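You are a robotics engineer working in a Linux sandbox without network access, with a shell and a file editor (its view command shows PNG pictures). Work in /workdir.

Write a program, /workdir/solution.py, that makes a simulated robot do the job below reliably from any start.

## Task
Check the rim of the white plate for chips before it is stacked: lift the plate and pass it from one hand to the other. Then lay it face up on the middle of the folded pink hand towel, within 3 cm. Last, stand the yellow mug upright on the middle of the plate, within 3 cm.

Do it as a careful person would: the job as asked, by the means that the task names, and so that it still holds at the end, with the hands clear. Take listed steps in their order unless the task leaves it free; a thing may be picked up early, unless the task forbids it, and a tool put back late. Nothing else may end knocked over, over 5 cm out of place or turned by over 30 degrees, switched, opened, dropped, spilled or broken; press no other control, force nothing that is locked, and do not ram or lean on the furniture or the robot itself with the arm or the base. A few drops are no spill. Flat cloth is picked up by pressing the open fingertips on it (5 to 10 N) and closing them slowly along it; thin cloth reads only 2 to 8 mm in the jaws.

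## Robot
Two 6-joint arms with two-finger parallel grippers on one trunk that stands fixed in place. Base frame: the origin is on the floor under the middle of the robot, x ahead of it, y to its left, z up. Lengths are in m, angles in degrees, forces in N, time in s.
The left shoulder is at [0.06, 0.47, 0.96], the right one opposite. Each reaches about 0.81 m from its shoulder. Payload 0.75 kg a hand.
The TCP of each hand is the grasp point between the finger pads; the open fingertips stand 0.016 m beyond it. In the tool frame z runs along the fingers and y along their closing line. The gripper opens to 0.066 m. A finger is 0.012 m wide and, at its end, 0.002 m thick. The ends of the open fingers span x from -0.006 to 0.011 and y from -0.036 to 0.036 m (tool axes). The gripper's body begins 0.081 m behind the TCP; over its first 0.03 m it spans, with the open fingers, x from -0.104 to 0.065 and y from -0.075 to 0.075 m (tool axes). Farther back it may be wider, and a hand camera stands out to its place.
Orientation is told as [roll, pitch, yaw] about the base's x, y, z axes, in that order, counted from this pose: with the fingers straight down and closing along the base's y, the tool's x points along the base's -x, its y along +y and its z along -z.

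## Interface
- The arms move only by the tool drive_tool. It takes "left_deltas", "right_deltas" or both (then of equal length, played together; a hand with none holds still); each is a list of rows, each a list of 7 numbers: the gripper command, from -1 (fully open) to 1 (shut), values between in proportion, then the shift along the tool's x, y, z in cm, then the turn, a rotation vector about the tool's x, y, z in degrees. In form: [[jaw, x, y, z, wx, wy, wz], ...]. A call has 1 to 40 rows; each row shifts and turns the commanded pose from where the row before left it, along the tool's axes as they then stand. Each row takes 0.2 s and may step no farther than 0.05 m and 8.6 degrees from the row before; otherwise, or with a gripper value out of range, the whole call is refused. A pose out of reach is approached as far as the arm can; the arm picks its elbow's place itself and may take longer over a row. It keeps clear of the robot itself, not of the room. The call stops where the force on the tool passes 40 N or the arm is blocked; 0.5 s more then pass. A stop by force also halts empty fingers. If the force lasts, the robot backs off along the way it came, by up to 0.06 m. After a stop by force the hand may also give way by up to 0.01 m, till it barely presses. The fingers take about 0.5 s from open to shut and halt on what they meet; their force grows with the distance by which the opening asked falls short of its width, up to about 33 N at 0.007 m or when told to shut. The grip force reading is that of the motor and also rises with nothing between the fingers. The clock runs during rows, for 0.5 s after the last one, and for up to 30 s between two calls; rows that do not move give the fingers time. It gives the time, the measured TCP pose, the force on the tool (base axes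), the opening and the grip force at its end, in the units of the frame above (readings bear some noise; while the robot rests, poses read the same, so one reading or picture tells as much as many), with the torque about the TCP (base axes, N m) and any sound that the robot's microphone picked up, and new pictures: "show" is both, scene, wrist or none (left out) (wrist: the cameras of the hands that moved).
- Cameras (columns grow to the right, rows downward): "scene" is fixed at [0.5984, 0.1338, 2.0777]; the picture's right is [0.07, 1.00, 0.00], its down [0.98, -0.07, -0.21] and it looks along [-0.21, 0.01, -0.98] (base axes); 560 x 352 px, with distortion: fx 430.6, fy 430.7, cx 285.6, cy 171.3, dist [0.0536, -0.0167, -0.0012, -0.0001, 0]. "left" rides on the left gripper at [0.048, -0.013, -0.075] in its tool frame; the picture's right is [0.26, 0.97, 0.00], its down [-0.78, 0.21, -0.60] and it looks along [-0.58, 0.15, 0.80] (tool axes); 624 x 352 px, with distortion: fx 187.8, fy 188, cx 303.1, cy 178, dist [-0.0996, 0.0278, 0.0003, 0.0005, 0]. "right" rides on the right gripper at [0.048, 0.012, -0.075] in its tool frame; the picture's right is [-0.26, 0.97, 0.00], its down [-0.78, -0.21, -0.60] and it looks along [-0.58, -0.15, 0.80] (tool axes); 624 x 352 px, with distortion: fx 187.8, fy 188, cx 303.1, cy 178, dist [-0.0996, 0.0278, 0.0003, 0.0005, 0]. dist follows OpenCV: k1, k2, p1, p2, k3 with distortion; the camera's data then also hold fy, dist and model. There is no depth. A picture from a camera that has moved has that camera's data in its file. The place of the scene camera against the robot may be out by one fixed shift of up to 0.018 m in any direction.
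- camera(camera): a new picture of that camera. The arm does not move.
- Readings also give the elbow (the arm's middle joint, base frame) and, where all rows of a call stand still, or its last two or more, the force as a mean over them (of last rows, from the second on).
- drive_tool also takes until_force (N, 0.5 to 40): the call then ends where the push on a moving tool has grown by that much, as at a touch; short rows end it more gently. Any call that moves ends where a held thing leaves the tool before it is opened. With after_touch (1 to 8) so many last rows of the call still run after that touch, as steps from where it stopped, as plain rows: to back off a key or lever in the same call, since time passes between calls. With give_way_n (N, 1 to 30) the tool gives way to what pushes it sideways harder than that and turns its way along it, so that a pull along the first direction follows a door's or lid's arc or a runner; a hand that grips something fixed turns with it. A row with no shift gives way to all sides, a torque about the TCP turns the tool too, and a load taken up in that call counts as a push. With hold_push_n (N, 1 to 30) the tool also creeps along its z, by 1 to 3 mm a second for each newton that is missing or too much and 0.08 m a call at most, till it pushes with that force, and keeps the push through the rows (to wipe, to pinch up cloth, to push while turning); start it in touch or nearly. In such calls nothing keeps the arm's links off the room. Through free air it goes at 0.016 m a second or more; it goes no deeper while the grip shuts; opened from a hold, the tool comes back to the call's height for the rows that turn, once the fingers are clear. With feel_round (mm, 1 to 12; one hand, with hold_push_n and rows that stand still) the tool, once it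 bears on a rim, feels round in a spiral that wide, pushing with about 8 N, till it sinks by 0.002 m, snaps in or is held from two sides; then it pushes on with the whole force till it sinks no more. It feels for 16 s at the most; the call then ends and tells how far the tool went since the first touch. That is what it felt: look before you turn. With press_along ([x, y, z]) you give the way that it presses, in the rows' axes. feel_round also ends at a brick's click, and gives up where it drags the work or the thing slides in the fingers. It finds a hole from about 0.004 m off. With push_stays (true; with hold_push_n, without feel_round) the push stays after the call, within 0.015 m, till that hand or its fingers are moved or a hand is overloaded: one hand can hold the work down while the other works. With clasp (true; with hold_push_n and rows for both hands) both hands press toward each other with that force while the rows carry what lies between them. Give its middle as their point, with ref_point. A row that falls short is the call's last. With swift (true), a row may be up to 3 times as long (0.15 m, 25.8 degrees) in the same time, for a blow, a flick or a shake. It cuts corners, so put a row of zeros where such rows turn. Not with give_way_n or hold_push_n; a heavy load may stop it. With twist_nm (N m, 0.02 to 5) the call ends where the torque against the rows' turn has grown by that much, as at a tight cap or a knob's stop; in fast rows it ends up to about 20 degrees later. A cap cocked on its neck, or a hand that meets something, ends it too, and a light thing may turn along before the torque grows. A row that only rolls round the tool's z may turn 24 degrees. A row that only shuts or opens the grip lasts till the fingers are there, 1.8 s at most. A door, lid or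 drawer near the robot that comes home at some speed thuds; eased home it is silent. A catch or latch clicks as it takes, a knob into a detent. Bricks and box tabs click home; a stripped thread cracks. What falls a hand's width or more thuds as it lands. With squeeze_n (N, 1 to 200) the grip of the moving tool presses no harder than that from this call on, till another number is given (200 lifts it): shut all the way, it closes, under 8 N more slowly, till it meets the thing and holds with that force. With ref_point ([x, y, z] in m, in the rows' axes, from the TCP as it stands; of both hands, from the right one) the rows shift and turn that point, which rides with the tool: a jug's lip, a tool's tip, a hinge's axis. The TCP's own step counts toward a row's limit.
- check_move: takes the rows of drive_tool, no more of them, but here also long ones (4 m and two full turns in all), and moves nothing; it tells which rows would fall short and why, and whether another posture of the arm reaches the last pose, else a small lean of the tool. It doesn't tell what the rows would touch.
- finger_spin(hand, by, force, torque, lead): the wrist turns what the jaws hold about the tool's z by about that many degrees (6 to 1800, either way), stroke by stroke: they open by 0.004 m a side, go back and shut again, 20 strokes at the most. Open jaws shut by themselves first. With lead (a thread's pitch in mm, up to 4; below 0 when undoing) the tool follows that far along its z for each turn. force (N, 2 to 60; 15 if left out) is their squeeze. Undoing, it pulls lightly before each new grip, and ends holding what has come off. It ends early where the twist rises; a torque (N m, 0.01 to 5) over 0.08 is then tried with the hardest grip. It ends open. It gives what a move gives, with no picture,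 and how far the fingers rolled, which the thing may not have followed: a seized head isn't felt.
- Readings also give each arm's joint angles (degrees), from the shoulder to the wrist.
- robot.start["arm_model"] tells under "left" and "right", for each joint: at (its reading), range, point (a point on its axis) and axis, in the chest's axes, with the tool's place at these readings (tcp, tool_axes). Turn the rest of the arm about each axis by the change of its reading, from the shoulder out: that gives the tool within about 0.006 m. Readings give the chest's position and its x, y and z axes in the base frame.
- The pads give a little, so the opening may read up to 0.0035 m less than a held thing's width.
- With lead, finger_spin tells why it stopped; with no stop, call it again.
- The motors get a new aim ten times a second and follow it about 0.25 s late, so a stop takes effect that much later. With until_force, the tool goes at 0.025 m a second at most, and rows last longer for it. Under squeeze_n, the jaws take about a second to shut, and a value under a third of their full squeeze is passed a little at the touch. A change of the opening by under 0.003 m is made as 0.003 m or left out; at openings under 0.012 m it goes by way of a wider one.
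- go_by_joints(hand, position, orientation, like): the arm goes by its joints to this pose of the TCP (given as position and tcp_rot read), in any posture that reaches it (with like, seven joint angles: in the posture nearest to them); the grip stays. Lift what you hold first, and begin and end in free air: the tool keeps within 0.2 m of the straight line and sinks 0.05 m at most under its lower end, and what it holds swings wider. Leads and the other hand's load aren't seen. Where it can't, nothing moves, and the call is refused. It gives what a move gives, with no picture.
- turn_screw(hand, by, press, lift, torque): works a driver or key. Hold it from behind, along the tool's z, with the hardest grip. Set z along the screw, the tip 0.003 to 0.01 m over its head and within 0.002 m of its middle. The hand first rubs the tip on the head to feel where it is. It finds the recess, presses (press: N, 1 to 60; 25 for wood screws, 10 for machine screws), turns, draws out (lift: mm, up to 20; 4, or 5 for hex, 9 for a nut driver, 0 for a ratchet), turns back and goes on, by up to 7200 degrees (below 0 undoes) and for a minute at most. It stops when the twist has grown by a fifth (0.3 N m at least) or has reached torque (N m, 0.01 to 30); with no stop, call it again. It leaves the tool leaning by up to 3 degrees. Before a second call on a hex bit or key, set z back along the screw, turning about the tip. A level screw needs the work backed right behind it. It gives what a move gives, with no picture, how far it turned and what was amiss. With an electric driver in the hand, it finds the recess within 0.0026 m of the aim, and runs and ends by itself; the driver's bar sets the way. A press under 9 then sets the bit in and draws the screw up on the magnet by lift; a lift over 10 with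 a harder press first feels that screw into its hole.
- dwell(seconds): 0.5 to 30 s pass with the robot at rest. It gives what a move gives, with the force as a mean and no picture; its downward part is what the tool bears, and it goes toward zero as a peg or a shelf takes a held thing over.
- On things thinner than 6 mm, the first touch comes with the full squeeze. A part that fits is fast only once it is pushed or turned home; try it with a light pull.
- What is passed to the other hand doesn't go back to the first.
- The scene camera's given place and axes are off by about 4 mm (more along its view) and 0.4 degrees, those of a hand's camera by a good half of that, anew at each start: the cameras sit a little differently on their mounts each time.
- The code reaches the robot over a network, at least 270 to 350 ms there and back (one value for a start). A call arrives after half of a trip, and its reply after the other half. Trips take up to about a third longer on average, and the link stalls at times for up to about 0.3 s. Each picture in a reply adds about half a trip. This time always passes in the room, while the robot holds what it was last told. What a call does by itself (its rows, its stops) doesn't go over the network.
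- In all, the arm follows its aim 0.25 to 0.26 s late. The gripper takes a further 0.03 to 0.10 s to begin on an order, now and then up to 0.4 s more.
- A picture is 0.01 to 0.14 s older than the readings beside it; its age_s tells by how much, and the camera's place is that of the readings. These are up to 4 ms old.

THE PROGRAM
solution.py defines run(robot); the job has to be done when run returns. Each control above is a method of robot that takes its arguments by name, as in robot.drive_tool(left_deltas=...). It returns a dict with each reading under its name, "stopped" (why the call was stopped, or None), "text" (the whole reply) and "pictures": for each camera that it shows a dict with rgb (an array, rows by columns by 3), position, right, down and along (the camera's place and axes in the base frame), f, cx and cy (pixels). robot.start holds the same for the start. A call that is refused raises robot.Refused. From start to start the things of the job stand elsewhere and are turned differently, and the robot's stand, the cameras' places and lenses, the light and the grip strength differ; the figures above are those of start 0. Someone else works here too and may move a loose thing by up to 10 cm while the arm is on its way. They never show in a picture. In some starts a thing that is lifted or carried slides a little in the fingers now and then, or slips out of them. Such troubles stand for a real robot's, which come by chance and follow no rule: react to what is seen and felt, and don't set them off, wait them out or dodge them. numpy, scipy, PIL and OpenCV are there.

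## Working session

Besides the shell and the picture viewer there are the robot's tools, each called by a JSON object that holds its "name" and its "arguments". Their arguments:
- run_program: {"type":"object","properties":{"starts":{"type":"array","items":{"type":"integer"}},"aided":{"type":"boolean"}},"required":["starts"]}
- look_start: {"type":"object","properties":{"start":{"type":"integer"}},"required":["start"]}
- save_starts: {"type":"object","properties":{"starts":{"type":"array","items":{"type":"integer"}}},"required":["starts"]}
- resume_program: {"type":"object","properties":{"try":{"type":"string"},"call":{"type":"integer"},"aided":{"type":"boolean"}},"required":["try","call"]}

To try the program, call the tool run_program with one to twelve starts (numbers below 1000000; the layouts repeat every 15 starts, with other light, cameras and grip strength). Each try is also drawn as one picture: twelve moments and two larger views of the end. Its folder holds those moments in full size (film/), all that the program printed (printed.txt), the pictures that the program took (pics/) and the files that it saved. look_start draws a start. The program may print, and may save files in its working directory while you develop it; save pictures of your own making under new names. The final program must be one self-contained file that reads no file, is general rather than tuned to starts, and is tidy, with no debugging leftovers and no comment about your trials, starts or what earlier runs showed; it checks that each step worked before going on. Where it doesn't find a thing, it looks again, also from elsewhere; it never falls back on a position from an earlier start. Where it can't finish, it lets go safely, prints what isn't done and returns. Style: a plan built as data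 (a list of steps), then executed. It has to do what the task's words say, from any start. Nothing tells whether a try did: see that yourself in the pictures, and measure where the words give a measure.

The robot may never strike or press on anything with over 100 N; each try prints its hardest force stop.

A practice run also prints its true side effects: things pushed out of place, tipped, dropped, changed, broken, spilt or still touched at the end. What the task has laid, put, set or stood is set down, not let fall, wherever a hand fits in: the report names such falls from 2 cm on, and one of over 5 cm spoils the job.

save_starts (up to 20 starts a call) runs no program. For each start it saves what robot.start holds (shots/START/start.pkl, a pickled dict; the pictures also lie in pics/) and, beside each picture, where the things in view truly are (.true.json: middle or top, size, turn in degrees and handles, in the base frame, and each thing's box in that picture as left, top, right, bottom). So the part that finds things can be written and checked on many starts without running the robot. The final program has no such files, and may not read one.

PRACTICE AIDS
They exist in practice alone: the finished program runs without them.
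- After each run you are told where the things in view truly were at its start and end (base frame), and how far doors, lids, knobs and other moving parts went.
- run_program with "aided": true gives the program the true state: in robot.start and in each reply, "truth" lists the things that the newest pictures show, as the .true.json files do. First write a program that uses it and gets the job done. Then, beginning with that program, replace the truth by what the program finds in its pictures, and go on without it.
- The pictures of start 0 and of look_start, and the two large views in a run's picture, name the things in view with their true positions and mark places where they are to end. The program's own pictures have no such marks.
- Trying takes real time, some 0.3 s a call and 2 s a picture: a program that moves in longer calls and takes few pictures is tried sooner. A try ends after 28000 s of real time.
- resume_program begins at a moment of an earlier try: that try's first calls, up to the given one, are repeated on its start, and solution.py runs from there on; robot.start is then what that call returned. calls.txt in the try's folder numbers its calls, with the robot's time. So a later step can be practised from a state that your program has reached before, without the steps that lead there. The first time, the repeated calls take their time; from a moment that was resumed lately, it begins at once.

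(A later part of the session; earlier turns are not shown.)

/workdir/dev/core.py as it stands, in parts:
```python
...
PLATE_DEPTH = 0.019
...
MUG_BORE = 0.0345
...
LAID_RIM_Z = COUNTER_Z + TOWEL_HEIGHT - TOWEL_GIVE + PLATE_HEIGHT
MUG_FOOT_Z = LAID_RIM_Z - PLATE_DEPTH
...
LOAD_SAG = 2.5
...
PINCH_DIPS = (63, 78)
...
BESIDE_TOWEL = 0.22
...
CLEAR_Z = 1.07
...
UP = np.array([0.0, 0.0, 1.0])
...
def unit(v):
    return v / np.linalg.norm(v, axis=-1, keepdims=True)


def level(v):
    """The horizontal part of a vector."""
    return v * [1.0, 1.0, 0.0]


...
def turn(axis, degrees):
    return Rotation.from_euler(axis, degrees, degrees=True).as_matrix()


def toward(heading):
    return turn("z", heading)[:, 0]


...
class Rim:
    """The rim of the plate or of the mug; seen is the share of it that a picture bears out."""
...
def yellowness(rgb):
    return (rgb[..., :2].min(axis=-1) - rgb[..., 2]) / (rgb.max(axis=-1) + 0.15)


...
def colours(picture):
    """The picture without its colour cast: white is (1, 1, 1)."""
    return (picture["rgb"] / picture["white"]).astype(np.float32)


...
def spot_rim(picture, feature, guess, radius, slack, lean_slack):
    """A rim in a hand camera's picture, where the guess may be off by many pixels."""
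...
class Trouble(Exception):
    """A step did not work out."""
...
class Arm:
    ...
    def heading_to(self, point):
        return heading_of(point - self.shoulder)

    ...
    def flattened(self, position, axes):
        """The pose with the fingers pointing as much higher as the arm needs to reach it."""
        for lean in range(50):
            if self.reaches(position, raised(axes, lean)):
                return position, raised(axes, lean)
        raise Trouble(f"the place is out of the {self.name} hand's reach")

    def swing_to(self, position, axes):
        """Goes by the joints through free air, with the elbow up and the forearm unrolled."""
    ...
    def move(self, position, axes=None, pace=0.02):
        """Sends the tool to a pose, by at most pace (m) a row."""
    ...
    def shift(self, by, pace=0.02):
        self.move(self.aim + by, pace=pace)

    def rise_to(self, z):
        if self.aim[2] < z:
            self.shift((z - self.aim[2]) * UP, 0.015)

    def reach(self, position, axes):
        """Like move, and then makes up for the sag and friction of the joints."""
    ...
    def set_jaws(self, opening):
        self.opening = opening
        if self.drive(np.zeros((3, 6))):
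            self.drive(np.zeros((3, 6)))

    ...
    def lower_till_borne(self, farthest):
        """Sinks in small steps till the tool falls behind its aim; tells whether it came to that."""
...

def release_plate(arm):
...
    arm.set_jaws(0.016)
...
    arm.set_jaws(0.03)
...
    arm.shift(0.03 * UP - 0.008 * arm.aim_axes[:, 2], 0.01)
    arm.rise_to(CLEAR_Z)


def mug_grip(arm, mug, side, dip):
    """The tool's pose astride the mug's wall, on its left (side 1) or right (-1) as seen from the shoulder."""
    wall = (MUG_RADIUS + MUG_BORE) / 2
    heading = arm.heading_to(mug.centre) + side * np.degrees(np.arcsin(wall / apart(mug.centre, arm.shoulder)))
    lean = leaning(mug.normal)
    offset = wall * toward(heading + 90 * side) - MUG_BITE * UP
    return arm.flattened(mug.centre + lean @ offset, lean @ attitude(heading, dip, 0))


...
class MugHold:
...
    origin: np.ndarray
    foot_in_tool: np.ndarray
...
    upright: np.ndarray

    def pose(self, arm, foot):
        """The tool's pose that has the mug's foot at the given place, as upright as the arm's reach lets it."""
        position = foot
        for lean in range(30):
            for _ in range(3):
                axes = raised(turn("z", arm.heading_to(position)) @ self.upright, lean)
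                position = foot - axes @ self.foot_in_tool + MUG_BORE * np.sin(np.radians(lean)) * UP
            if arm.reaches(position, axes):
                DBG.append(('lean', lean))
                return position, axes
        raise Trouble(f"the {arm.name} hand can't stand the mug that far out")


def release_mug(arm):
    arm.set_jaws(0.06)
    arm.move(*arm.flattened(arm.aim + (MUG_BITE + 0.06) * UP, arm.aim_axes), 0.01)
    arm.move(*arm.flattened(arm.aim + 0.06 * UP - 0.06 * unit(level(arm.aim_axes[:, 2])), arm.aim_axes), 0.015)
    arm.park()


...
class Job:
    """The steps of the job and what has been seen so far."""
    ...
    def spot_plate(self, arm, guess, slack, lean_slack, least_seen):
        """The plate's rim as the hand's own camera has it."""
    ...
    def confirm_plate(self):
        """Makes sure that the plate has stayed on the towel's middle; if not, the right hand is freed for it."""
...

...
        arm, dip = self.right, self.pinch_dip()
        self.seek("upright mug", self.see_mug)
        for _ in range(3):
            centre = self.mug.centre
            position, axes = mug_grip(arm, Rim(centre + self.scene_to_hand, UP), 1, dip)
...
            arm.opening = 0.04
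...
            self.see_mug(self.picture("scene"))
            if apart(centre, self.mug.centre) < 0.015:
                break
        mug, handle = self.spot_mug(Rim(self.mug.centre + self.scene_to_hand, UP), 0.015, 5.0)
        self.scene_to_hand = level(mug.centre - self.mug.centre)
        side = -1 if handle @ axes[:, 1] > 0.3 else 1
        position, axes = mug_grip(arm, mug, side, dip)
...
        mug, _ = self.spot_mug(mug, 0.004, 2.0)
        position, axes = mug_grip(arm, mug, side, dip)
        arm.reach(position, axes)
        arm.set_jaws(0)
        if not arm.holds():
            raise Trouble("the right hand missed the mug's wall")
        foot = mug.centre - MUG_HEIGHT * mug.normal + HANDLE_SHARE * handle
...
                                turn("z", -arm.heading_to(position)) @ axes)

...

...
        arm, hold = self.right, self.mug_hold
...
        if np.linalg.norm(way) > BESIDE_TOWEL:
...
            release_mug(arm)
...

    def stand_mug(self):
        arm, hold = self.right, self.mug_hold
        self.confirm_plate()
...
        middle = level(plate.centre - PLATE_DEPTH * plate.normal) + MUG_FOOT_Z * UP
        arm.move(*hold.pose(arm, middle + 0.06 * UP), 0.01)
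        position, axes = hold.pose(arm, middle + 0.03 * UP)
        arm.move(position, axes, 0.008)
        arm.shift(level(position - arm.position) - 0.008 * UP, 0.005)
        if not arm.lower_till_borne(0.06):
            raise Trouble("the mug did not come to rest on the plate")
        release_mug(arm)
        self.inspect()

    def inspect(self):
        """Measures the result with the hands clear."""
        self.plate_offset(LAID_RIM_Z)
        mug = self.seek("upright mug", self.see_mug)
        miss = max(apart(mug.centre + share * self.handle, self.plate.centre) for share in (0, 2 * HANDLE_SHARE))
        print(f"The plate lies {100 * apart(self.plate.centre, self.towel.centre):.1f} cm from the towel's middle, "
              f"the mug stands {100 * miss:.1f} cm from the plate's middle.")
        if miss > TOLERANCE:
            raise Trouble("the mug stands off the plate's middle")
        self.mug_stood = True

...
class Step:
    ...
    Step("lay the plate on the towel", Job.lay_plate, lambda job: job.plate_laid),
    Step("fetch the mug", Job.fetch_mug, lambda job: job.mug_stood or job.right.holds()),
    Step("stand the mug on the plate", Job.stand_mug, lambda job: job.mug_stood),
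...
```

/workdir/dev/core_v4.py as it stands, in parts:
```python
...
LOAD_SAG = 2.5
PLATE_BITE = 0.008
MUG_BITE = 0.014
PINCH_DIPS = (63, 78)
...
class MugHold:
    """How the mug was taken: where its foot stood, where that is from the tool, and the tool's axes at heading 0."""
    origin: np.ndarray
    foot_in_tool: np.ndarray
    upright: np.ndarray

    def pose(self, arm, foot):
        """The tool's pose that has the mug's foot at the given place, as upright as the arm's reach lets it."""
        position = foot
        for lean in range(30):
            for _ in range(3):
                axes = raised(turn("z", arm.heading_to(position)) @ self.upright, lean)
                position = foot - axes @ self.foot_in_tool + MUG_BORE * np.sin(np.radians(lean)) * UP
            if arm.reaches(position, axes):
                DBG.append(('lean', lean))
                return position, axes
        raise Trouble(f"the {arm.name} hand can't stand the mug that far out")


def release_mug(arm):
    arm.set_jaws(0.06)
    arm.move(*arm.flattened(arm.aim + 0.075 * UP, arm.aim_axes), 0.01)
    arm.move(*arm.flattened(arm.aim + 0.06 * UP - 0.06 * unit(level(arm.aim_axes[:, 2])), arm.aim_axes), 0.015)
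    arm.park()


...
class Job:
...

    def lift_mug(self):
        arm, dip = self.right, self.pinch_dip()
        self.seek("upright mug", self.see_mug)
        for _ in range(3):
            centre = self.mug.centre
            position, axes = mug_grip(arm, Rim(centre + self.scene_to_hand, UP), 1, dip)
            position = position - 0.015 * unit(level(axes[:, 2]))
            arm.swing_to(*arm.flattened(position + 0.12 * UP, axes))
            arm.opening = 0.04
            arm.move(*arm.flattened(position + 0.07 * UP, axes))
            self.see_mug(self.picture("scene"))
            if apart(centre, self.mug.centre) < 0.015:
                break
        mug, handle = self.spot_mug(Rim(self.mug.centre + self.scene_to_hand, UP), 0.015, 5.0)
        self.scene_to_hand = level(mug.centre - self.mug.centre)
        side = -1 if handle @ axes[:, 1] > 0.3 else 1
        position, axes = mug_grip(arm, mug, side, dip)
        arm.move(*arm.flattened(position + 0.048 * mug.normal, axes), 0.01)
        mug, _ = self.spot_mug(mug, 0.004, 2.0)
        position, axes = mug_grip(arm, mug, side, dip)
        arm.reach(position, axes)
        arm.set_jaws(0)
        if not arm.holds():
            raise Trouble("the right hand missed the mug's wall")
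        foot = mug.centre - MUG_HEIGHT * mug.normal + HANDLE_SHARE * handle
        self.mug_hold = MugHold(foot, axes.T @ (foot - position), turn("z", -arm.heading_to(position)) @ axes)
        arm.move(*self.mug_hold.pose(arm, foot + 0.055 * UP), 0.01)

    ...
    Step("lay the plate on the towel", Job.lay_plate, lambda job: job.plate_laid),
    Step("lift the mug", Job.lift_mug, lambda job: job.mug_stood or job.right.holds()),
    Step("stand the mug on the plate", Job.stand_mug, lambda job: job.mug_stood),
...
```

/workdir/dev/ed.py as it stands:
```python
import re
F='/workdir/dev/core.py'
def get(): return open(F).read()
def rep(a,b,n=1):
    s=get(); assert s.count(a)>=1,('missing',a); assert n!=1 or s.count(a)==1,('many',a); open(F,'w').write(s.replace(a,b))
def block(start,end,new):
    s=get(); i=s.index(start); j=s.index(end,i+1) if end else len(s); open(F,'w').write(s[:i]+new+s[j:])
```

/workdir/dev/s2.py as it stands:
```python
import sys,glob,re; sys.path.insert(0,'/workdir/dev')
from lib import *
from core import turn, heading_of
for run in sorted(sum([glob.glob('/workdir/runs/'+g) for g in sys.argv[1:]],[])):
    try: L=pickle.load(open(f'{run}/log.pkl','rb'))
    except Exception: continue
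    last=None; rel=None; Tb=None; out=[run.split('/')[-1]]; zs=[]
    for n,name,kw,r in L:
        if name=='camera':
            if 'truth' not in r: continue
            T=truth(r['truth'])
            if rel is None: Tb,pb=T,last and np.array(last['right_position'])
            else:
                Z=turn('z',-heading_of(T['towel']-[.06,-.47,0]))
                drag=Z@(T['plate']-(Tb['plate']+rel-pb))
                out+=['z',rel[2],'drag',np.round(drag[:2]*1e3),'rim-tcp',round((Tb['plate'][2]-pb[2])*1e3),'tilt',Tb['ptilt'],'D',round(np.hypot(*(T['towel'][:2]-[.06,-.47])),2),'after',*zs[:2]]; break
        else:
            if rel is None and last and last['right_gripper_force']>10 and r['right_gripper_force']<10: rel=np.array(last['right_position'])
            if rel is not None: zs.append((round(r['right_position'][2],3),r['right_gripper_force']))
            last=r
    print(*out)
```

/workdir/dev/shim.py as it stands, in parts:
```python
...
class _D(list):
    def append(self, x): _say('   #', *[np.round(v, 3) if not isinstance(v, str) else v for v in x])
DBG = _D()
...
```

```bash
cd /workdir/dev; cp core.py core_v4.py; cat > e2.py <<'EOF'
from ed import *
rep('PLATE_BITE = 0.008','PLATE_BITE = 0.0105')
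rep('MUG_BITE = 0.014','MUG_BITE = 0.022')
block('def release_plate(','def mug_grip(','''def release_plate(arm):
    """Frees the rim by raising the upper finger, as the lower one has little room, and draws the hand off it."""
    arm.set_jaws(0.016)
    arm.reach(arm.position + 0.007 * UP, arm.aim_axes)
    arm.set_jaws(0.03)
    arm.shift(-0.04 * arm.aim_axes[:, 2], 0.005)
    arm.shift(0.03 * UP - 0.008 * arm.aim_axes[:, 2], 0.01)
    arm.rise_to(CLEAR_Z)


''')
rep('''    """How the mug was taken: where its foot stood, where that is from the tool, and the tool's axes at heading 0."""
    origin: np.ndarray
    foot_in_tool: np.ndarray
''','''    """How the mug was taken: where it stood, its foot and rim from the tool, and the tool's axes at heading 0."""
    origin: np.ndarray
    foot_in_tool: np.ndarray
    rim_in_tool: np.ndarray
''')
rep('''        position, axes = mug_grip(arm, mug, side, dip)
        arm.move(*arm.flattened(position + 0.048 * mug.normal, axes), 0.01)
''','''        position, axes = mug_grip(arm, mug, side, dip)
        arm.move(*arm.flattened(position + (MUG_BITE + 0.034) * mug.normal, axes), 0.01)
''')
rep('''            position = position - 0.015 * unit(level(axes[:, 2]))
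            arm.swing_to(*arm.flattened(position + 0.12 * UP, axes))
            arm.opening = 0.04
            arm.move(*arm.flattened(position + 0.07 * UP, axes))
''','''            position = position + MUG_BITE * UP - 0.015 * unit(level(axes[:, 2]))
            arm.swing_to(*arm.flattened(position + 0.105 * UP, axes))
            arm.opening = 0.04
            arm.move(*arm.flattened(position + 0.055 * UP, axes))
''')
rep('    def lift_mug(self):\n','    def grip_mug(self):\n')
block('        self.mug_hold = MugHold(','    def inspect(','''        self.mug_hold = MugHold(foot, axes.T @ (foot - position), axes.T @ (mug.centre - position),
                                turn("z", -arm.heading_to(position)) @ axes)

    def mug_slid(self):
        """Whether the hand's camera shows the mug's rim elsewhere than where it was gripped."""
        arm, picture = self.right, self.picture("right")
        gripped = Rim(arm.position + arm.axes @ self.mug_hold.rim_in_tool, UP)
        mug = spot_rim(picture, -yellowness(colours(picture)), gripped, MUG_BORE, 0.009, 4.0)
        DBG.append(('inhand', (mug.centre - gripped.centre) * 1e3, np.degrees(mug.normal[:2]), mug.seen))
        return mug.seen > 0.25 and np.linalg.norm(mug.centre - gripped.centre) > 0.012

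    def fetch_mug(self):
        """Takes the mug low over the counter to the towel's side; if it has slid by then, sets it down for a new grip."""
        self.grip_mug()
        arm, hold = self.right, self.mug_hold
        foot = hold.origin + 0.062 * UP
        arm.move(*hold.pose(arm, foot), 0.01)
        way = level(self.towel.centre - foot)
        if np.linalg.norm(way) > BESIDE_TOWEL:
            arm.move(*hold.pose(arm, foot + way - BESIDE_TOWEL * unit(way)))
        if self.mug_slid() and arm.lower_till_borne(0.1):
            release_mug(arm)
            raise Trouble("the mug slid in the fingers")

    def stand_mug(self):
        arm, hold = self.right, self.mug_hold
        self.confirm_plate()
        plate = Rim(level(self.plate.centre + self.scene_to_hand) + LAID_RIM_Z * UP, UP)
        for place in (arm.aim + arm.aim_axes @ hold.foot_in_tool, plate.centre - 0.05 * toward(arm.heading_to(plate.centre))):
            arm.move(*hold.pose(arm, level(place) + (MUG_FOOT_Z + 0.075) * UP))
        with suppress(Trouble):
            plate = self.spot_plate(arm, plate, 0.012, 2.5, 0.2)
        middle = level(plate.centre - PLATE_DEPTH * plate.normal) + MUG_FOOT_Z * UP
        arm.move(*hold.pose(arm, middle + 0.06 * UP), 0.01)
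        position, axes = hold.pose(arm, middle + 0.03 * UP)
        arm.move(position, axes, 0.008)
        arm.shift(level(position - arm.position) - 0.008 * UP, 0.005)
        if not arm.lower_till_borne(0.06):
            raise Trouble("the mug did not come to rest on the plate")
        release_mug(arm)
        self.inspect()

''')
rep('Step("lift the mug", Job.lift_mug,','Step("fetch the mug", Job.fetch_mug,')
rep('arm.aim + 0.075 * UP, arm.aim_axes), 0.01)','arm.aim + (MUG_BITE + 0.06) * UP, arm.aim_axes), 0.01)')
EOF
python e2.py; python -m pyflakes core.py 2>/dev/null | grep -v DBG; cat core.py shim.py > ../solution.py
```

```text
(no output)
```

{"name": "run_program", "arguments": {"starts": [28,39,40,41,42,44,45,46,47,48], "aided": true}}

```text
start 28: the program ran to its end; ended at 124 s after 89 calls; force stops 0; side effects: none; picture: runs/013_start28/film.png
truly, at the start (base frame, m): plate middle [0.56, 0.22, 0.967], turned -90.0 degrees; folded hand towel middle [0.459, -0.174, 0.888], turned 89.0 degrees; mug middle [0.494, -0.518, 0.908], turned -90.0 degrees; mug middle [0.52, 0.481, 0.908], turned -90.0 degrees
truly, at the end (base frame, m): plate middle [0.458, -0.16, 0.916], turned -106.0 degrees; folded hand towel middle [0.461, -0.173, 0.882], turned 90.0 degrees; mug middle [0.462, -0.166, 0.956], turned -60.0 degrees; mug middle [0.52, 0.481, 0.908], turned -90.0 degrees; grey thread drawer middle [0.07, -0.784, 1.187], slid to 0.0 (shut 0.0, open 0.117); thimbles drawer middle [0.07, -0.784, 1.103], slid to 0.0 (shut 0.0, open 0.117); mug middle [0.56, 0.201, 0.908], turned -90.0 degrees; curtain rings drawer middle [0.07, -0.784, 1.019], slid to 0.0 (shut 0.0, open 0.117)
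truly, parts that move: left bench drawer slides from 0 (shut) to 328 (open) mm: 0 at the start, 0 to 0 on the way, 0 at the end; battery tester contact arm turns from 0 (shut) to 95 (open) degrees: 95 at the start, 95 to 95 on the way, 95 at the end; battery tester test button slides from 0 (shut) to 2 (open) mm: -0 at the start, -0 to -0 on the way, -0 at the end; middle bench drawer slides from 0 (shut) to 328 (open) mm: 0 at the start, 0 to 0 on the way, 0 at the end; stud press ram slides from 0 (shut) to 46 (open) mm: -0 at the start, -0 to -0 on the way, -0 at the end; grey thread drawer slides from 0 (shut) to 117 (open) mm: 0 at the start, 0 to 0 on the way, 0 at the end; thimbles drawer slides from 0 (shut) to 117 (open) mm: 0 at the start, 0 to 0 on the way, 0 at the end; curtain rings drawer slides from 0 (shut) to 117 (open) mm: 0 at the start, 0 to 0 on the way, 0 at the end
The plate lies 1.0 cm from the towel's middle, the mug stands 0.8 cm from the plate's middle.
Done.

start 39: the program ran to its end; ended at 121 s after 83 calls; force stops 0; side effects: none; picture: runs/013_start39/film.png
truly, at the start (base frame, m): plate middle [0.56, 0.32, 0.967], turned -90.0 degrees; folded hand towel middle [0.522, -0.04, 0.888], turned -41.0 degrees; mug middle [0.486, -0.39, 0.908], turned -90.0 degrees; mug middle [0.56, 0.301, 0.908], turned -90.0 degrees
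truly, at the end (base frame, m): plate middle [0.528, -0.036, 0.917], turned -122.0 degrees; folded hand towel middle [0.522, -0.04, 0.883], turned -41.0 degrees; mug middle [0.537, -0.042, 0.958], turned -58.0 degrees; mug middle [0.52, 0.581, 0.908], turned -90.0 degrees; curtain rings drawer middle [0.07, -0.684, 1.019], slid to 0.0 (shut 0.0, open 0.117); mug middle [0.56, 0.301, 0.908], turned -90.0 degrees; felt pads drawer middle [0.57, -0.705, 1.311], slid to 0.0 (shut 0.0, open 0.105); rubber feet drawer middle [0.67, -0.705, 1.311], slid to 0.0 (shut 0.0, open 0.105); stud press lever middle [0.754, -0.62, 1.127], turned to -0.0 degrees (shut 0.0, open 28.0)
truly, parts that move: left bench drawer slides from 0 (shut) to 328 (open) mm: 0 at the start, 0 to 0 on the way, 0 at the end; battery tester contact arm turns from 0 (shut) to 95 (open) degrees: 95 at the start, 95 to 95 on the way, 95 at the end; battery tester test button slides from 0 (shut) to 2 (open) mm: -0 at the start, -0 to -0 on the way, -0 at the end; middle bench drawer slides from 0 (shut) to 328 (open) mm: 0 at the start, 0 to 0 on the way, 0 at the end; curtain rings drawer slides from 0 (shut) to 117 (open) mm: 0 at the start, 0 to 0 on the way, 0 at the end; felt pads drawer slides from 0 (shut) to 105 (open) mm: 0 at the start, 0 to 0 on the way, 0 at the end; rubber feet drawer slides from 0 (shut) to 105 (open) mm: 0 at the start, 0 to 0 on the way, 0 at the end; stud press lever turns from 0 (shut) to 28 (open) degrees: -0 at the start, -0 to -0 on the way, -0 at the end
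The plate lies 0.6 cm from the towel's middle, the mug stands 1.2 cm from the plate's middle.
Done.

start 40: the program ran to its end; ended at 125 s after 86 calls; force stops 1, the hardest at 40 N; side effects: none; picture: runs/013_start40/film.png
truly, at the start (base frame, m): plate middle [0.51, 0.27, 0.967], turned -90.0 degrees; folded hand towel middle [0.448, -0.01, 0.888], turned 24.0 degrees; mug middle [0.452, -0.255, 0.908], turned -90.0 degrees; mug middle [0.51, 0.251, 0.908], turned -90.0 degrees
truly, at the end (base frame, m): plate middle [0.448, -0.005, 0.917], turned -127.0 degrees; folded hand towel middle [0.449, -0.009, 0.882], turned 24.0 degrees; mug middle [0.447, -0.015, 0.957], turned -75.0 degrees; mug middle [0.47, 0.531, 0.908], turned -90.0 degrees; mug middle [0.51, 0.251, 0.908], turned -90.0 degrees; stud press lever middle [0.704, -0.67, 1.127], turned to -0.0 degrees (shut 0.0, open 28.0); rolled socks middle [0.635, -0.32, 0.883]; stud tray middle [0.67, -0.49, 0.866], turned -90.0 degrees
truly, parts that move: left bench drawer slides from 0 (shut) to 328 (open) mm: 0 at the start, 0 to 0 on the way, 0 at the end; battery tester contact arm turns from 0 (shut) to 95 (open) degrees: 95 at the start, 95 to 95 on the way, 95 at the end; battery tester test button slides from 0 (shut) to 2 (open) mm: -0 at the start, -0 to -0 on the way, -0 at the end; middle bench drawer slides from 0 (shut) to 328 (open) mm: 0 at the start, 0 to 0 on the way, 0 at the end; stud press lever turns from 0 (shut) to 28 (open) degrees: -0 at the start, -0 to -0 on the way, -0 at the end
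The plate lies 0.7 cm from the towel's middle, the mug stands 0.9 cm from the plate's middle.
Done.

start 41: the program ran to its end; ended at 118 s after 81 calls; force stops 0; side effects: none; picture: runs/013_start41/film.png
truly, at the start (base frame, m): plate middle [0.46, 0.27, 0.967], turned -90.0 degrees; folded hand towel middle [0.42, 0.022, 0.888], turned 79.0 degrees; mug middle [0.329, -0.281, 0.908], turned -90.0 degrees; mug middle [0.46, 0.251, 0.908], turned -90.0 degrees; rechargeable battery middle [0.613, -0.106, 0.871], turned 17.0 degrees; rechargeable battery middle [0.608, -0.19, 0.871], turned -174.0 degrees
truly, at the end (base frame, m): plate middle [0.425, 0.022, 0.918], turned -144.0 degrees; folded hand towel middle [0.42, 0.022, 0.883], turned 79.0 degrees; mug middle [0.436, 0.011, 0.959], turned -71.0 degrees; mug middle [0.42, 0.531, 0.908], turned -90.0 degrees; mug middle [0.46, 0.251, 0.908], turned -90.0 degrees; press stud middle [0.59, -0.458, 0.866], turned -90.0 degrees; stud press lever middle [0.654, -0.67, 1.127], turned to -0.0 degrees (shut 0.0, open 28.0); press stud middle [0.59, -0.522, 0.866], turned -90.0 degrees; press stud middle [0.597, -0.49, 0.866], turned -90.0 degrees; rolled socks middle [0.586, -0.32, 0.883]; press stud middle [0.612, -0.514, 0.866], turned -90.0 degrees; stud tray middle [0.62, -0.49, 0.866], turned -90.0 degrees; press stud middle [0.626, -0.479, 0.866], turned -90.0 degrees; press stud middle [0.626, -0.497, 0.866], turned -90.0 degrees; press stud middle [0.628, -0.53, 0.866], turned -90.0 degrees; press stud middle [0.64, -0.443, 0.866], turned -90.0 degrees
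truly, parts that move: left bench drawer slides from 0 (shut) to 328 (open) mm: 0 at the start, 0 to 0 on the way, 0 at the end; battery tester contact arm turns from 0 (shut) to 95 (open) degrees: 95 at the start, 95 to 95 on the way, 95 at the end; battery tester test button slides from 0 (shut) to 2 (open) mm: -0 at the start, -0 to -0 on the way, -0 at the end; middle bench drawer slides from 0 (shut) to 328 (open) mm: 0 at the start, 0 to 0 on the way, 0 at the end; stud press lever turns from 0 (shut) to 28 (open) degrees: -0 at the start, -0 to -0 on the way, -0 at the end
The plate lies 0.5 cm from the towel's middle, the mug stands 1.5 cm from the plate's middle.
Done.

start 42: the program ran to its end; ended at 181 s after 127 calls; force stops 0; side effects: none; picture: runs/013_start42/film.png
truly, at the start (base frame, m): plate middle [0.51, 0.27, 0.967], turned -90.0 degrees; folded hand towel middle [0.47, -0.046, 0.888], turned 105.0 degrees; mug middle [0.456, -0.298, 0.908], turned -90.0 degrees; mug middle [0.51, 0.251, 0.908], turned -90.0 degrees
truly, at the end (base frame, m): plate middle [0.473, -0.033, 0.918], turned -123.0 degrees; folded hand towel middle [0.47, -0.046, 0.883], turned 105.0 degrees; mug middle [0.477, -0.051, 0.958], turned -73.0 degrees; mug middle [0.47, 0.531, 0.908], turned -90.0 degrees; mug middle [0.51, 0.251, 0.908], turned -90.0 degrees; stud press lever middle [0.704, -0.67, 1.127], turned to -0.0 degrees (shut 0.0, open 28.0); rolled socks middle [0.636, -0.32, 0.883]; stud tray middle [0.67, -0.49, 0.866], turned -90.0 degrees
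truly, parts that move: left bench drawer slides from 0 (shut) to 328 (open) mm: 0 at the start, 0 to 0 on the way, 0 at the end; battery tester contact arm turns from 0 (shut) to 95 (open) degrees: 95 at the start, 95 to 95 on the way, 95 at the end; battery tester test button slides from 0 (shut) to 2 (open) mm: -0 at the start, -0 to -0 on the way, -0 at the end; middle bench drawer slides from 0 (shut) to 328 (open) mm: 0 at the start, 0 to 0 on the way, 0 at the end; stud press lever turns from 0 (shut) to 28 (open) degrees: -0 at the start, -0 to -0 on the way, -0 at the end
fetch the mug: the mug slid in the fingers
fetch the mug: the right hand's camera doesn't show the mug's rim
The plate lies 1.2 cm from the towel's middle, the mug stands 1.8 cm from the plate's middle.
Done.

start 44: the program ran to its end; ended at 128 s after 90 calls; force stops 0; side effects: none; picture: runs/013_start44/film.png
truly, at the start (base frame, m): plate middle [0.51, 0.22, 0.967], turned -90.0 degrees; folded hand towel middle [0.442, -0.012, 0.888], turned 158.0 degrees; mug middle [0.525, -0.552, 0.908], turned -90.0 degrees; mug middle [0.47, 0.481, 0.908], turned -90.0 degrees
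truly, at the end (base frame, m): plate middle [0.444, -0.001, 0.917], turned -110.0 degrees; folded hand towel middle [0.442, -0.012, 0.882], turned 158.0 degrees; mug middle [0.443, -0.017, 0.957], turned -47.0 degrees; mug middle [0.47, 0.481, 0.908], turned -90.0 degrees; mug middle [0.51, 0.201, 0.908], turned -90.0 degrees; rolled socks middle [0.635, -0.37, 0.883]; stud tray middle [0.67, -0.54, 0.866], turned -90.0 degrees; stud press lever middle [0.704, -0.72, 1.127], turned to -0.0 degrees (shut 0.0, open 28.0)
truly, parts that move: left bench drawer slides from 0 (shut) to 328 (open) mm: 0 at the start, 0 to 0 on the way, 0 at the end; battery tester contact arm turns from 0 (shut) to 95 (open) degrees: 95 at the start, 95 to 95 on the way, 95 at the end; battery tester test button slides from 0 (shut) to 2 (open) mm: -0 at the start, -0 to -0 on the way, -0 at the end; middle bench drawer slides from 0 (shut) to 328 (open) mm: 0 at the start, 0 to 0 on the way, 0 at the end; stud press ram slides from 0 (shut) to 46 (open) mm: -0 at the start, -0 to -0 on the way, -0 at the end; tag printer print button slides from 0 (shut) to 2 (open) mm: -0 at the start, -0 to -0 on the way, -0 at the end; stud press lever turns from 0 (shut) to 28 (open) degrees: -0 at the start, -0 to -0 on the way, -0 at the end
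The plate lies 1.4 cm from the towel's middle, the mug stands 1.5 cm from the plate's middle.
Done.

start 45: the program ran to its end; ended at 182 s after 126 calls; force stops 0; side effects: none; picture: runs/013_start45/film.png
truly, at the start (base frame, m): plate middle [0.56, 0.27, 0.967], turned -90.0 degrees; folded hand towel middle [0.476, 0.07, 0.888], turned -174.0 degrees; mug middle [0.462, -0.3, 0.908], turned -90.0 degrees; mug middle [0.52, 0.531, 0.908], turned -90.0 degrees
truly, at the end (base frame, m): plate middle [0.481, 0.074, 0.917], turned -108.0 degrees; folded hand towel middle [0.477, 0.072, 0.883], turned -174.0 degrees; mug middle [0.489, 0.07, 0.958], turned -70.0 degrees; mug middle [0.52, 0.531, 0.908], turned -90.0 degrees; mug middle [0.56, 0.251, 0.908], turned -90.0 degrees; curtain rings drawer middle [0.07, -0.734, 1.019], slid to 0.0 (shut 0.0, open 0.117)
truly, parts that move: left bench drawer slides from 0 (shut) to 328 (open) mm: 0 at the start, 0 to 0 on the way, 0 at the end; battery tester contact arm turns from 0 (shut) to 95 (open) degrees: 95 at the start, 95 to 95 on the way, 95 at the end; middle bench drawer slides from 0 (shut) to 328 (open) mm: 0 at the start, 0 to 0 on the way, 0 at the end; battery tester test button slides from 0 (shut) to 2 (open) mm: -0 at the start, -0 to -0 on the way, -0 at the end; curtain rings drawer slides from 0 (shut) to 117 (open) mm: 0 at the start, 0 to 0 on the way, 0 at the end
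fetch the mug: the right hand lost its load
fetch the mug: the right hand lost its load
The plate lies 1.0 cm from the towel's middle, the mug stands 1.2 cm from the plate's middle.
Done.

start 46: the program ran to its end; ended at 115 s after 81 calls; force stops 0; side effects: none; picture: runs/013_start46/film.png
truly, at the start (base frame, m): plate middle [0.56, 0.27, 0.967], turned -90.0 degrees; folded hand towel middle [0.48, 0.055, 0.888], turned 168.0 degrees; mug middle [0.479, -0.273, 0.908], turned -90.0 degrees; thimbles drawer middle [0.07, -0.734, 1.103], slid to 0.0 (shut 0.0, open 0.117); curtain rings drawer middle [0.07, -0.734, 1.019], slid to 0.0 (shut 0.0, open 0.117); mug middle [0.52, 0.531, 0.908], turned -90.0 degrees; chalk drawer middle [-0.03, -0.734, 1.103], slid to 0.0 (shut 0.0, open 0.117); toggles drawer middle [-0.03, -0.734, 1.019], slid to 0.0 (shut 0.0, open 0.117)
truly, at the end (base frame, m): plate middle [0.485, 0.055, 0.919], turned -113.0 degrees; folded hand towel middle [0.48, 0.055, 0.884], turned 168.0 degrees; mug middle [0.488, 0.048, 0.96], turned -57.0 degrees; mug middle [0.52, 0.531, 0.908], turned -90.0 degrees; thimbles drawer middle [0.07, -0.734, 1.103], slid to 0.0 (shut 0.0, open 0.117); mug middle [0.56, 0.251, 0.908], turned -90.0 degrees; curtain rings drawer middle [0.07, -0.734, 1.019], slid to 0.0 (shut 0.0, open 0.117)
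truly, parts that move: thimbles drawer slides from 0 (shut) to 117 (open) mm: 0 at the start, 0 to 0 on the way, 0 at the end; curtain rings drawer slides from 0 (shut) to 117 (open) mm: 0 at the start, 0 to 0 on the way, 0 at the end; chalk drawer slides from 0 (shut) to 117 (open) mm: 0 at the start, 0 to 0 on the way, 0 at the end; toggles drawer slides from 0 (shut) to 117 (open) mm: 0 at the start, 0 to 0 on the way, 0 at the end; left bench drawer slides from 0 (shut) to 328 (open) mm: 0 at the start, 0 to 0 on the way, 0 at the end; battery tester contact arm turns from 0 (shut) to 95 (open) degrees: 95 at the start, 95 to 95 on the way, 95 at the end; middle bench drawer slides from 0 (shut) to 328 (open) mm: 0 at the start, 0 to 0 on the way, 0 at the end; battery tester test button slides from 0 (shut) to 2 (open) mm: -0 at the start, -0 to -0 on the way, -0 at the end
The plate lies 0.8 cm from the towel's middle, the mug stands 1.3 cm from the plate's middle.
Done.

start 47: the program ran to its end; ended at 129 s after 88 calls; force stops 0; side effects: none; picture: runs/013_start47/film.png
truly, at the start (base frame, m): plate middle [0.46, 0.27, 0.967], turned -90.0 degrees; folded hand towel middle [0.456, -0.045, 0.888], turned 82.0 degrees; mug middle [0.319, -0.337, 0.908], turned -90.0 degrees; mug middle [0.46, 0.251, 0.908], turned -90.0 degrees; rechargeable battery middle [0.613, -0.106, 0.871], turned 17.0 degrees; rechargeable battery middle [0.608, -0.19, 0.871], turned -174.0 degrees
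truly, at the end (base frame, m): plate middle [0.461, -0.046, 0.919], turned -128.0 degrees; folded hand towel middle [0.456, -0.045, 0.884], turned 82.0 degrees; mug middle [0.45, -0.054, 0.96], turned -99.0 degrees; mug middle [0.42, 0.531, 0.908], turned -90.0 degrees; mug middle [0.46, 0.251, 0.908], turned -90.0 degrees; stud press lever middle [0.654, -0.67, 1.127], turned to -0.0 degrees (shut 0.0, open 28.0); stud tray middle [0.62, -0.49, 0.866], turned -90.0 degrees; stud press ram middle [0.71, -0.67, 0.994], slid to -0.0 (shut 0.0, open 0.046); right bench drawer middle [0.472, -0.539, 0.721], slid to 0.0 (shut 0.0, open 0.328)
truly, parts that move: left bench drawer slides from 0 (shut) to 328 (open) mm: 0 at the start, 0 to 0 on the way, 0 at the end; battery tester contact arm turns from 0 (shut) to 95 (open) degrees: 95 at the start, 95 to 95 on the way, 95 at the end; battery tester test button slides from 0 (shut) to 2 (open) mm: -0 at the start, -0 to -0 on the way, -0 at the end; middle bench drawer slides from 0 (shut) to 328 (open) mm: 0 at the start, 0 to 0 on the way, 0 at the end; stud press lever turns from 0 (shut) to 28 (open) degrees: -0 at the start, -0 to -0 on the way, -0 at the end; stud press ram slides from 0 (shut) to 46 (open) mm: -0 at the start, -0 to -0 on the way, -0 at the end; right bench drawer slides from 0 (shut) to 328 (open) mm: 0 at the start, 0 to 0 on the way, 0 at the end
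The plate lies 0.7 cm from the towel's middle, the mug stands 1.5 cm from the plate's middle.
Done.

start 48: the program ran to its end; ended at 122 s after 88 calls; force stops 0; side effects: none; picture: runs/013_start48/film.png
truly, at the start (base frame, m): plate middle [0.51, 0.32, 0.967], turned -90.0 degrees; folded hand towel middle [0.455, 0.055, 0.888], turned -172.0 degrees; mug middle [0.492, -0.306, 0.908], turned -90.0 degrees; mug middle [0.51, 0.301, 0.908], turned -90.0 degrees; stud press lever middle [0.704, -0.62, 1.127], turned to -0.0 degrees (shut 0.0, open 28.0)
truly, at the end (base frame, m): plate middle [0.453, 0.059, 0.919], turned -107.0 degrees; folded hand towel middle [0.455, 0.055, 0.884], turned -172.0 degrees; mug middle [0.45, 0.057, 0.96], turned -48.0 degrees; mug middle [0.47, 0.581, 0.908], turned -90.0 degrees; mug middle [0.51, 0.301, 0.908], turned -90.0 degrees; stud press lever middle [0.704, -0.62, 1.127], turned to -0.0 degrees (shut 0.0, open 28.0); stud tray middle [0.67, -0.44, 0.866], turned -90.0 degrees; rolled socks middle [0.636, -0.27, 0.883]
truly, parts that move: stud press lever turns from 0 (shut) to 28 (open) degrees: -0 at the start, -0 to -0 on the way, -0 at the end; left bench drawer slides from 0 (shut) to 328 (open) mm: 0 at the start, 0 to 0 on the way, 0 at the end; battery tester contact arm turns from 0 (shut) to 95 (open) degrees: 95 at the start, 95 to 95 on the way, 95 at the end; middle bench drawer slides from 0 (shut) to 328 (open) mm: 0 at the start, 0 to 0 on the way, 0 at the end; battery tester test button slides from 0 (shut) to 2 (open) mm: -0 at the start, -0 to -0 on the way, -0 at the end
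The plate lies 0.4 cm from the towel's middle, the mug stands 1.8 cm from the plate's middle.
Done.
```

```bash
cd /workdir/dev; python summ.py '013_*'; python s2.py '013_*'; grep -h inhand ../runs/013_*/trace.txt
```

```text
013_start28 P [ 5 12] axis [ 2 12] box [ 0 -7] tw [2 0] ptilt 7 mtilt 2 MUGMOVED0.08 seen .84 .62 .6 .64 .86 .79 .57 .73 .74 .44 lgap4.3-5.4 rgap3.8-5.1 Fmax 25
013_start39 P [ 7 -1] axis [6 9] box [ 3 -11] tw [0 0] ptilt 2 mtilt 5 MUGMOVED0.07 seen .75 .70 .59 .85 .7 .60 .8 .64 .43 lgap3.6-3.6 rgap3.6-5.3 Fmax 33
013_start40 P [2 3] axis [ 3 10] box [-8 -6] tw [1 0] ptilt 7 mtilt 5 MUGMOVED0.06 seen .8 .59 .59 .79 .8 .57 .79 .7 .26 lgap4.2-5.0 rgap3.6-5.2 Fmax 31 STOP@44
013_start41 P [ 3 -4] axis [9 1] box [ -2 -15] tw [0 0] ptilt 2 mtilt 3 seen .74 .66 .6 .70 .67 .59 .81 .64 .35 lgap5.6-5.7 rgap3.7-6.6 Fmax 35
013_start42 P [11 7] axis [-1 2] box [-10 -15] tw [0 0] ptilt 9 mtilt 6 MUGMOVED0.07 seen .93 .82 .68 .69 .74 .61 .52 .8 .75 .56 .0 .79 .75 .4 lgap3.8-4.1 rgap3.5-7.0 Fmax 30
013_start44 P [10 6] axis [-10 10] box [-13 -9] tw [0 0] ptilt 4 mtilt 2 seen .90 .69 .64 .66 .75 .75 .59 .95 .74 .36 lgap4.0-4.6 rgap4.8-5.6 Fmax 29
013_start45 P [ 4 -2] axis [12 8] box [ 2 -9] tw [2 0] ptilt 5 mtilt 22 MUGMOVED0.07 seen .9 .69 .65 .82 .75 .62 .82 .61 .83 .68 .86 .69 .35 lgap3.7-3.8 rgap0.0-6.2 Fmax 34 STOP@66 STOP@87
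013_start46 P [ 3 -4] axis [ 3 12] box [-4 -7] tw [0 0] ptilt 3 mtilt 14 seen .75 .65 .62 .91 .75 .61 .80 .73 .37 lgap3.6-3.9 rgap3.6-4.8 Fmax 30
013_start47 P [ 3 -4] axis [ 3 13] box [-13  3] tw [0 0] ptilt 9 mtilt 1 MUGMOVED0.08 seen .73 .71 .69 .82 .79 .50 .87 .69 .33 lgap3.6-4.3 rgap4.0-4.7 Fmax 29
013_start48 P [2 4] axis [ 0 20] box [-3 1] tw [0 0] ptilt 7 mtilt 7 MUGMOVED0.10 seen .94 .74 .65 .79 .74 .59 .85 .73 .41 lgap3.4-3.8 rgap4.2-6.1 Fmax 31
013_start28 z 0.9256 drag [1. 7.] rim-tcp 3 tilt 4 D 0.5 after (0.924, 0.0) (0.925, 0.1)
013_start39 z 0.9373 drag [-0. -0.] rim-tcp 2 tilt 1 D 0.63 after (0.936, 0.0) (0.933, 0.0)
013_start40 z 0.9305 drag [2. 4.] rim-tcp 0 tilt 5 D 0.6 after (0.93, 0.0) (0.93, 0.0)
013_start41 z 0.9378 drag [-1. -3.] rim-tcp -3 tilt 2 D 0.61 after (0.936, 0.1) (0.935, 0.1)
013_start42 z 0.9206 drag [ 2. -1.] rim-tcp 20 tilt 4 D 0.59 after (0.921, 0.0) (0.919, 0.0)
013_start44 z 0.9227 drag [1. 1.] rim-tcp 19 tilt 4 D 0.6 after (0.923, 0.1) (0.923, 0.0)
013_start45 z 0.9225 drag [-0. -1.] rim-tcp 20 tilt 5 D 0.68 after (0.924, 0.0) (0.922, 0.1)
013_start46 z 0.9303 drag [ 0. -0.] rim-tcp 10 tilt 2 D 0.67 after (0.93, 0.0) (0.928, 0.1)
013_start47 z 0.9211 drag [2. 5.] rim-tcp 23 tilt 8 D 0.58 after (0.922, 0.0) (0.92, 0.0)
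013_start48 z 0.9351 drag [1. 0.] rim-tcp 7 tilt 6 D 0.66 after (0.936, 0.1) (0.934, 0.1)
   # inhand [-3.612  0.319 -4.856] [ 5.149 -4.086] 0.583
   # inhand [-7.189 -0.687 -0.22 ] [-5.069 -2.355] 0.408
   # inhand [-5.901 -1.619 -2.46 ] [-0.821 -1.616] 0.508
   # inhand [-7.852 -2.004  0.558] [-6.816  1.596] 0.433
   # inhand [ -6.756  -1.775 -27.485] [ 0.173 -2.128] 0.567
   # inhand [-8.126 -1.123  0.535] [-1.414  0.966] 0.483
   # inhand [-6.593 -3.367 -5.127] [ 3.409 -1.248] 0.4
   # inhand [-10.059  -4.512   1.184] [-7.274 -5.412] 0.45
   # inhand [-8.042 -2.791 -0.639] [-4.91   3.321] 0.4
   # inhand [-8.11  -4.093 -1.612] [ 5.452 -3.687] 0.542
   # inhand [-8.203 -3.98  -0.773] [-3.038 -5.154] 0.458
```

```bash
cd /workdir/dev; sed -n '/^6[0-9] /,/^9[6] /p' ../runs/013_start45/trace.txt | grep -v '# lean\|dr l\|handle\|on plate' | sed 's/P\[[^ ]* F\[[^ ]* //' | cut -c1-150; echo; grep -A9 'slid in' ../runs/013_start42/trace.txt | sed 's/P\[[^ ]* F\[[^ ]* //' | cut -c1-150 | tail -6;  grep -B8 "doesn't show" ../runs/013_start42/trace.txt | sed 's/P\[[^ ]* F\[[^ ]* //' | cut -c1-150; grep -E '^4[2-9] ' ../runs/013_start40/trace.txt | cut -c1-250
```

```text
60 dr r 85.5 [0.433,-0.2569,0.9791] [0.3,-23.3,29.8] [-13,-6,-1] 0.0399 0.1 [1,107,0,48,0] 
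61 cam right M[0.462,-0.3,0.908]y-90.0t0
   # spotmug [ 0.456 -0.287  0.951] [2.224 1.521] 0.617
62 dr r 88.3 [0.438,-0.2565,0.9342] [-0.3,-24.2,29.5] [4,0,8] 0.0399 0.6 [5,112,0,39,0] 
63 dr r 89.3 [0.4377,-0.2568,0.9286] [-0.4,-24.3,29.6] [4,1,10] 0.0399 0.2 [5,113,-1,38,0] 
64 dr r 91.0 [0.4366,-0.2567,0.9267] [-0.4,-24.2,29.4] [-1,-1,8] 0.0054 33.2 [6,113,-1,37,1] 
65 dr r 93.2 [0.4338,-0.258,0.9656] [-0.4,-20.8,29.3] [0,-1,-14] 0.0042 33.0 [3,107,-1,49,1] 
66 dr r 95.5 [0.4385,-0.1826,0.9837] [-0.4,-23.5,37.3] [-2,-2,-2] 0.0 25.9 [9,96,-1,51,0] stopped in row 5 (right hand): the held thing left the tool;
fetch the mug: the right hand lost its load
68 dr r 98.4 [0.4387,-0.1825,0.9841] [-0.4,-23.5,37.3] [-4,-3,-3] 0.0 26.4 [9,96,-1,51,0] 
69 dr r 100.1 [0.4387,-0.1825,0.9842] [-0.4,-23.5,37.3] [0,-1,0] 0.02 0.1 [9,96,-1,51,0] 
70 dr r 102.1 [0.4224,-0.195,1.0148] [-0.5,-21.9,37.2] [0,-1,-9] 0.02 0.1 [5,95,-1,58,1] 
71 dr r 103.5 [0.4237,-0.1944,1.0553] [-0.5,-21.9,37.0] [0,-1,-10] 0.02 0.1 [4,88,-1,66,1] 
72 go r 105.4 [0.3362,-0.4687,1.144] [-0.1,-4.0,0.1] [13,1,9] 0.02 0.1 [-16,91,0,101,0] 
   # STEP fetch the mug
73 cam scene M[0.448,-0.245,0.908]y-99.0t0
   # mug 0.902 0.75
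74 go r 108.0 [0.4124,-0.2141,1.0595] [0.1,-26.7,35.8] [2,0,8] 0.02 0.1 [-2,97,0,59,0] 
75 dr r 109.5 [0.4127,-0.2126,1.0107] [0.0,-26.5,36.2] [2,1,7] 0.04 0.1 [-1,104,0,50,0] 
76 cam scene M[0.456,-0.317,0.908]y-102.0t0
   # mug 0.871 0.767
77 go r 111.3 [0.4211,-0.2756,1.0404] [-0.1,-24.6,28.5] [-1,1,-9] 0.04 0.1 [-6,104,0,57,0] 
78 dr r 112.8 [0.4213,-0.277,1.0096] [0.0,-26.7,28.0] [2,0,7] 0.04 0.1 [-6,110,0,49,0] 
79 cam scene M[0.456,-0.317,0.908]y-102.0t0
   # mug 0.824 0.642
80 cam right M[0.456,-0.317,0.908]y-102.0t0
   # spotmug [ 0.452 -0.306  0.951] [2.236 0.988] 0.833
81 dr r 115.6 [0.4306,-0.2736,0.979] [0.1,-23.6,27.9] [-12,-6,-2] 0.04 0.1 [-1,110,0,47,0] 
82 cam right M[0.456,-0.317,0.908]y-102.0t0
   # spotmug [ 0.454 -0.305  0.951] [2.376 1.014] 0.683
83 dr r 118.3 [0.4355,-0.2708,0.9356] [0.1,-24.6,28.0] [3,4,8] 0.04 0.3 [3,114,0,38,0] 
84 dr r 119.5 [0.4366,-0.2724,0.9294] [0.0,-24.8,28.1] [3,4,9] 0.04 0.0 [4,115,0,36,-1] 
85 dr r 121.2 [0.4358,-0.273,0.9274] [0.2,-24.6,27.4] [1,0,10] 0.0062 33.0 [4,115,0,36,0] 
86 dr r 123.4 [0.4317,-0.2757,0.9667] [0.1,-21.2,27.3] [1,-1,-13] 0.0062 33.3 [1,109,0,48,0] 
87 dr r 126.0 [0.4382,-0.1799,0.9845] [0.2,-23.3,37.2] [-2,-3,-2] 0.0 25.4 [9,96,0,52,0] stopped in row 6 (right hand): the held thing left the tool; 
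fetch the mug: the right hand lost its load
89 dr r 129.0 [0.4383,-0.1798,0.9849] [0.2,-23.4,37.2] [-4,-2,-2] 0.0 25.6 [10,96,0,52,0] 
90 dr r 130.7 [0.4383,-0.1797,0.985] [0.2,-23.4,37.2] [-1,-1,0] 0.02 0.0 [10,96,0,52,0] 
91 dr r 132.6 [0.4228,-0.1923,1.017] [0.2,-21.6,37.2] [0,0,-9] 0.02 0.1 [5,94,0,59,0] 
92 dr r 134.1 [0.4238,-0.1919,1.0563] [0.2,-21.6,37.2] [-1,1,-10] 0.02 0.0 [5,87,0,66,0] 
93 go r 135.8 [0.3362,-0.4682,1.144] [-0.2,-4.1,0.1] [13,1,9] 0.02 0.2 [-16,91,0,101,0] 
   # STEP fetch the mug
94 cam scene M[0.445,-0.232,0.908]y-86.0t0
   # mug 0.911 0.783
95 go r 138.5 [0.4046,-0.2038,1.0594] [-0.2,-26.5,37.7] [2,0,7] 0.02 0.0 [-2,97,0,59,0] 
96 dr r 139.9 [0.4044,-0.2024,1.0106] [-0.1,-26.8,37.8] [2,0,8] 0.04 0.1 [-1,105,0,49,0] 

81 cam scene M[0.458,-0.267,0.908]y-92.0t0
   # mug on plate 0.08
   # mug 0.788 0.817
   # handle 0.804 265
82 go r 118.1 [0.4234,-0.2345,1.0597] [0.0,-21.7,33.0] [1,1,6] 0.0597 0.0 [0,93,0,66,0] 
83 dr r 119.6 [0.4245,-0.2325,1.0093] [0.0,-21.4,33.1] [2,1,6] 0.0397 0.1 [2,100,0,56,0] 
   # mug on plate 0.078
   # mug 0.162 0.367
85 cam right M[0.408,-0.346,0.908]y-93.0t0
   # spotmug [ 0.494 -0.222  0.98 ] [11.448  3.05 ] 0.567
   # handle 1.0 240
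86 dr r 123.4 [0.4775,-0.1914,1.0087] [3.9,-9.7,33.1] [-18,-10,-7] 0.0397 0.0 [22,70,4,78,-2] 
87 cam right M[0.408,-0.346,0.908]y-93.0t0
   # spotmug [ 0.489 -0.213  0.981] [12.029  1.346] 0.0
fetch the mug: the right hand's camera doesn't show the mug's rim
42 dr r 61.9 [0.3953,-0.0921,0.9328] [78.6,0.2,-51.9] [-2,0,7] 0.0042 22.0 [19,129,22,-48,78] 
43 dr r 63.0 [0.3957,-0.0924,0.9305] [78.9,0.2,-52.0] [-2,-2,8] 0.0041 21.7 [19,129,22,-49,78] 
44 dr r 64.0 [0.3953,-0.0918,0.9301] [79.1,-0.3,-51.8] [-1,-1,-1] 0.0158 0.0 [20,129,22,-49,78] stopped in row 1 (right hand): the force on the tool passed its limit at 40 N (the readings are from after the stop); the commanded pose is now the measur
45 dr r 65.6 [0.3956,-0.092,0.9305] [79.2,-0.1,-51.7] [2,4,1] 0.0157 0.0 [20,129,22,-49,78] 
46 dr r 66.8 [0.3961,-0.0938,0.9293] [78.0,-0.3,-52.2] [4,4,-12] 0.0157 0.0 [19,129,23,-48,78] 
47 dr r 67.9 [0.3954,-0.094,0.9353] [77.6,-0.4,-52.4] [0,-1,-12] 0.0157 0.1 [18,129,24,-46,76] 
48 dr r 69.7 [0.3943,-0.0923,0.9371] [77.4,-0.3,-51.9] [-1,1,-11] 0.0297 0.0 [17,128,24,-45,76] 
49 dr r 72.3 [0.3671,-0.1142,0.9482] [77.9,-0.1,-51.9] [9,10,-9] 0.0297 0.1 [12,136,25,-47,76] 
```

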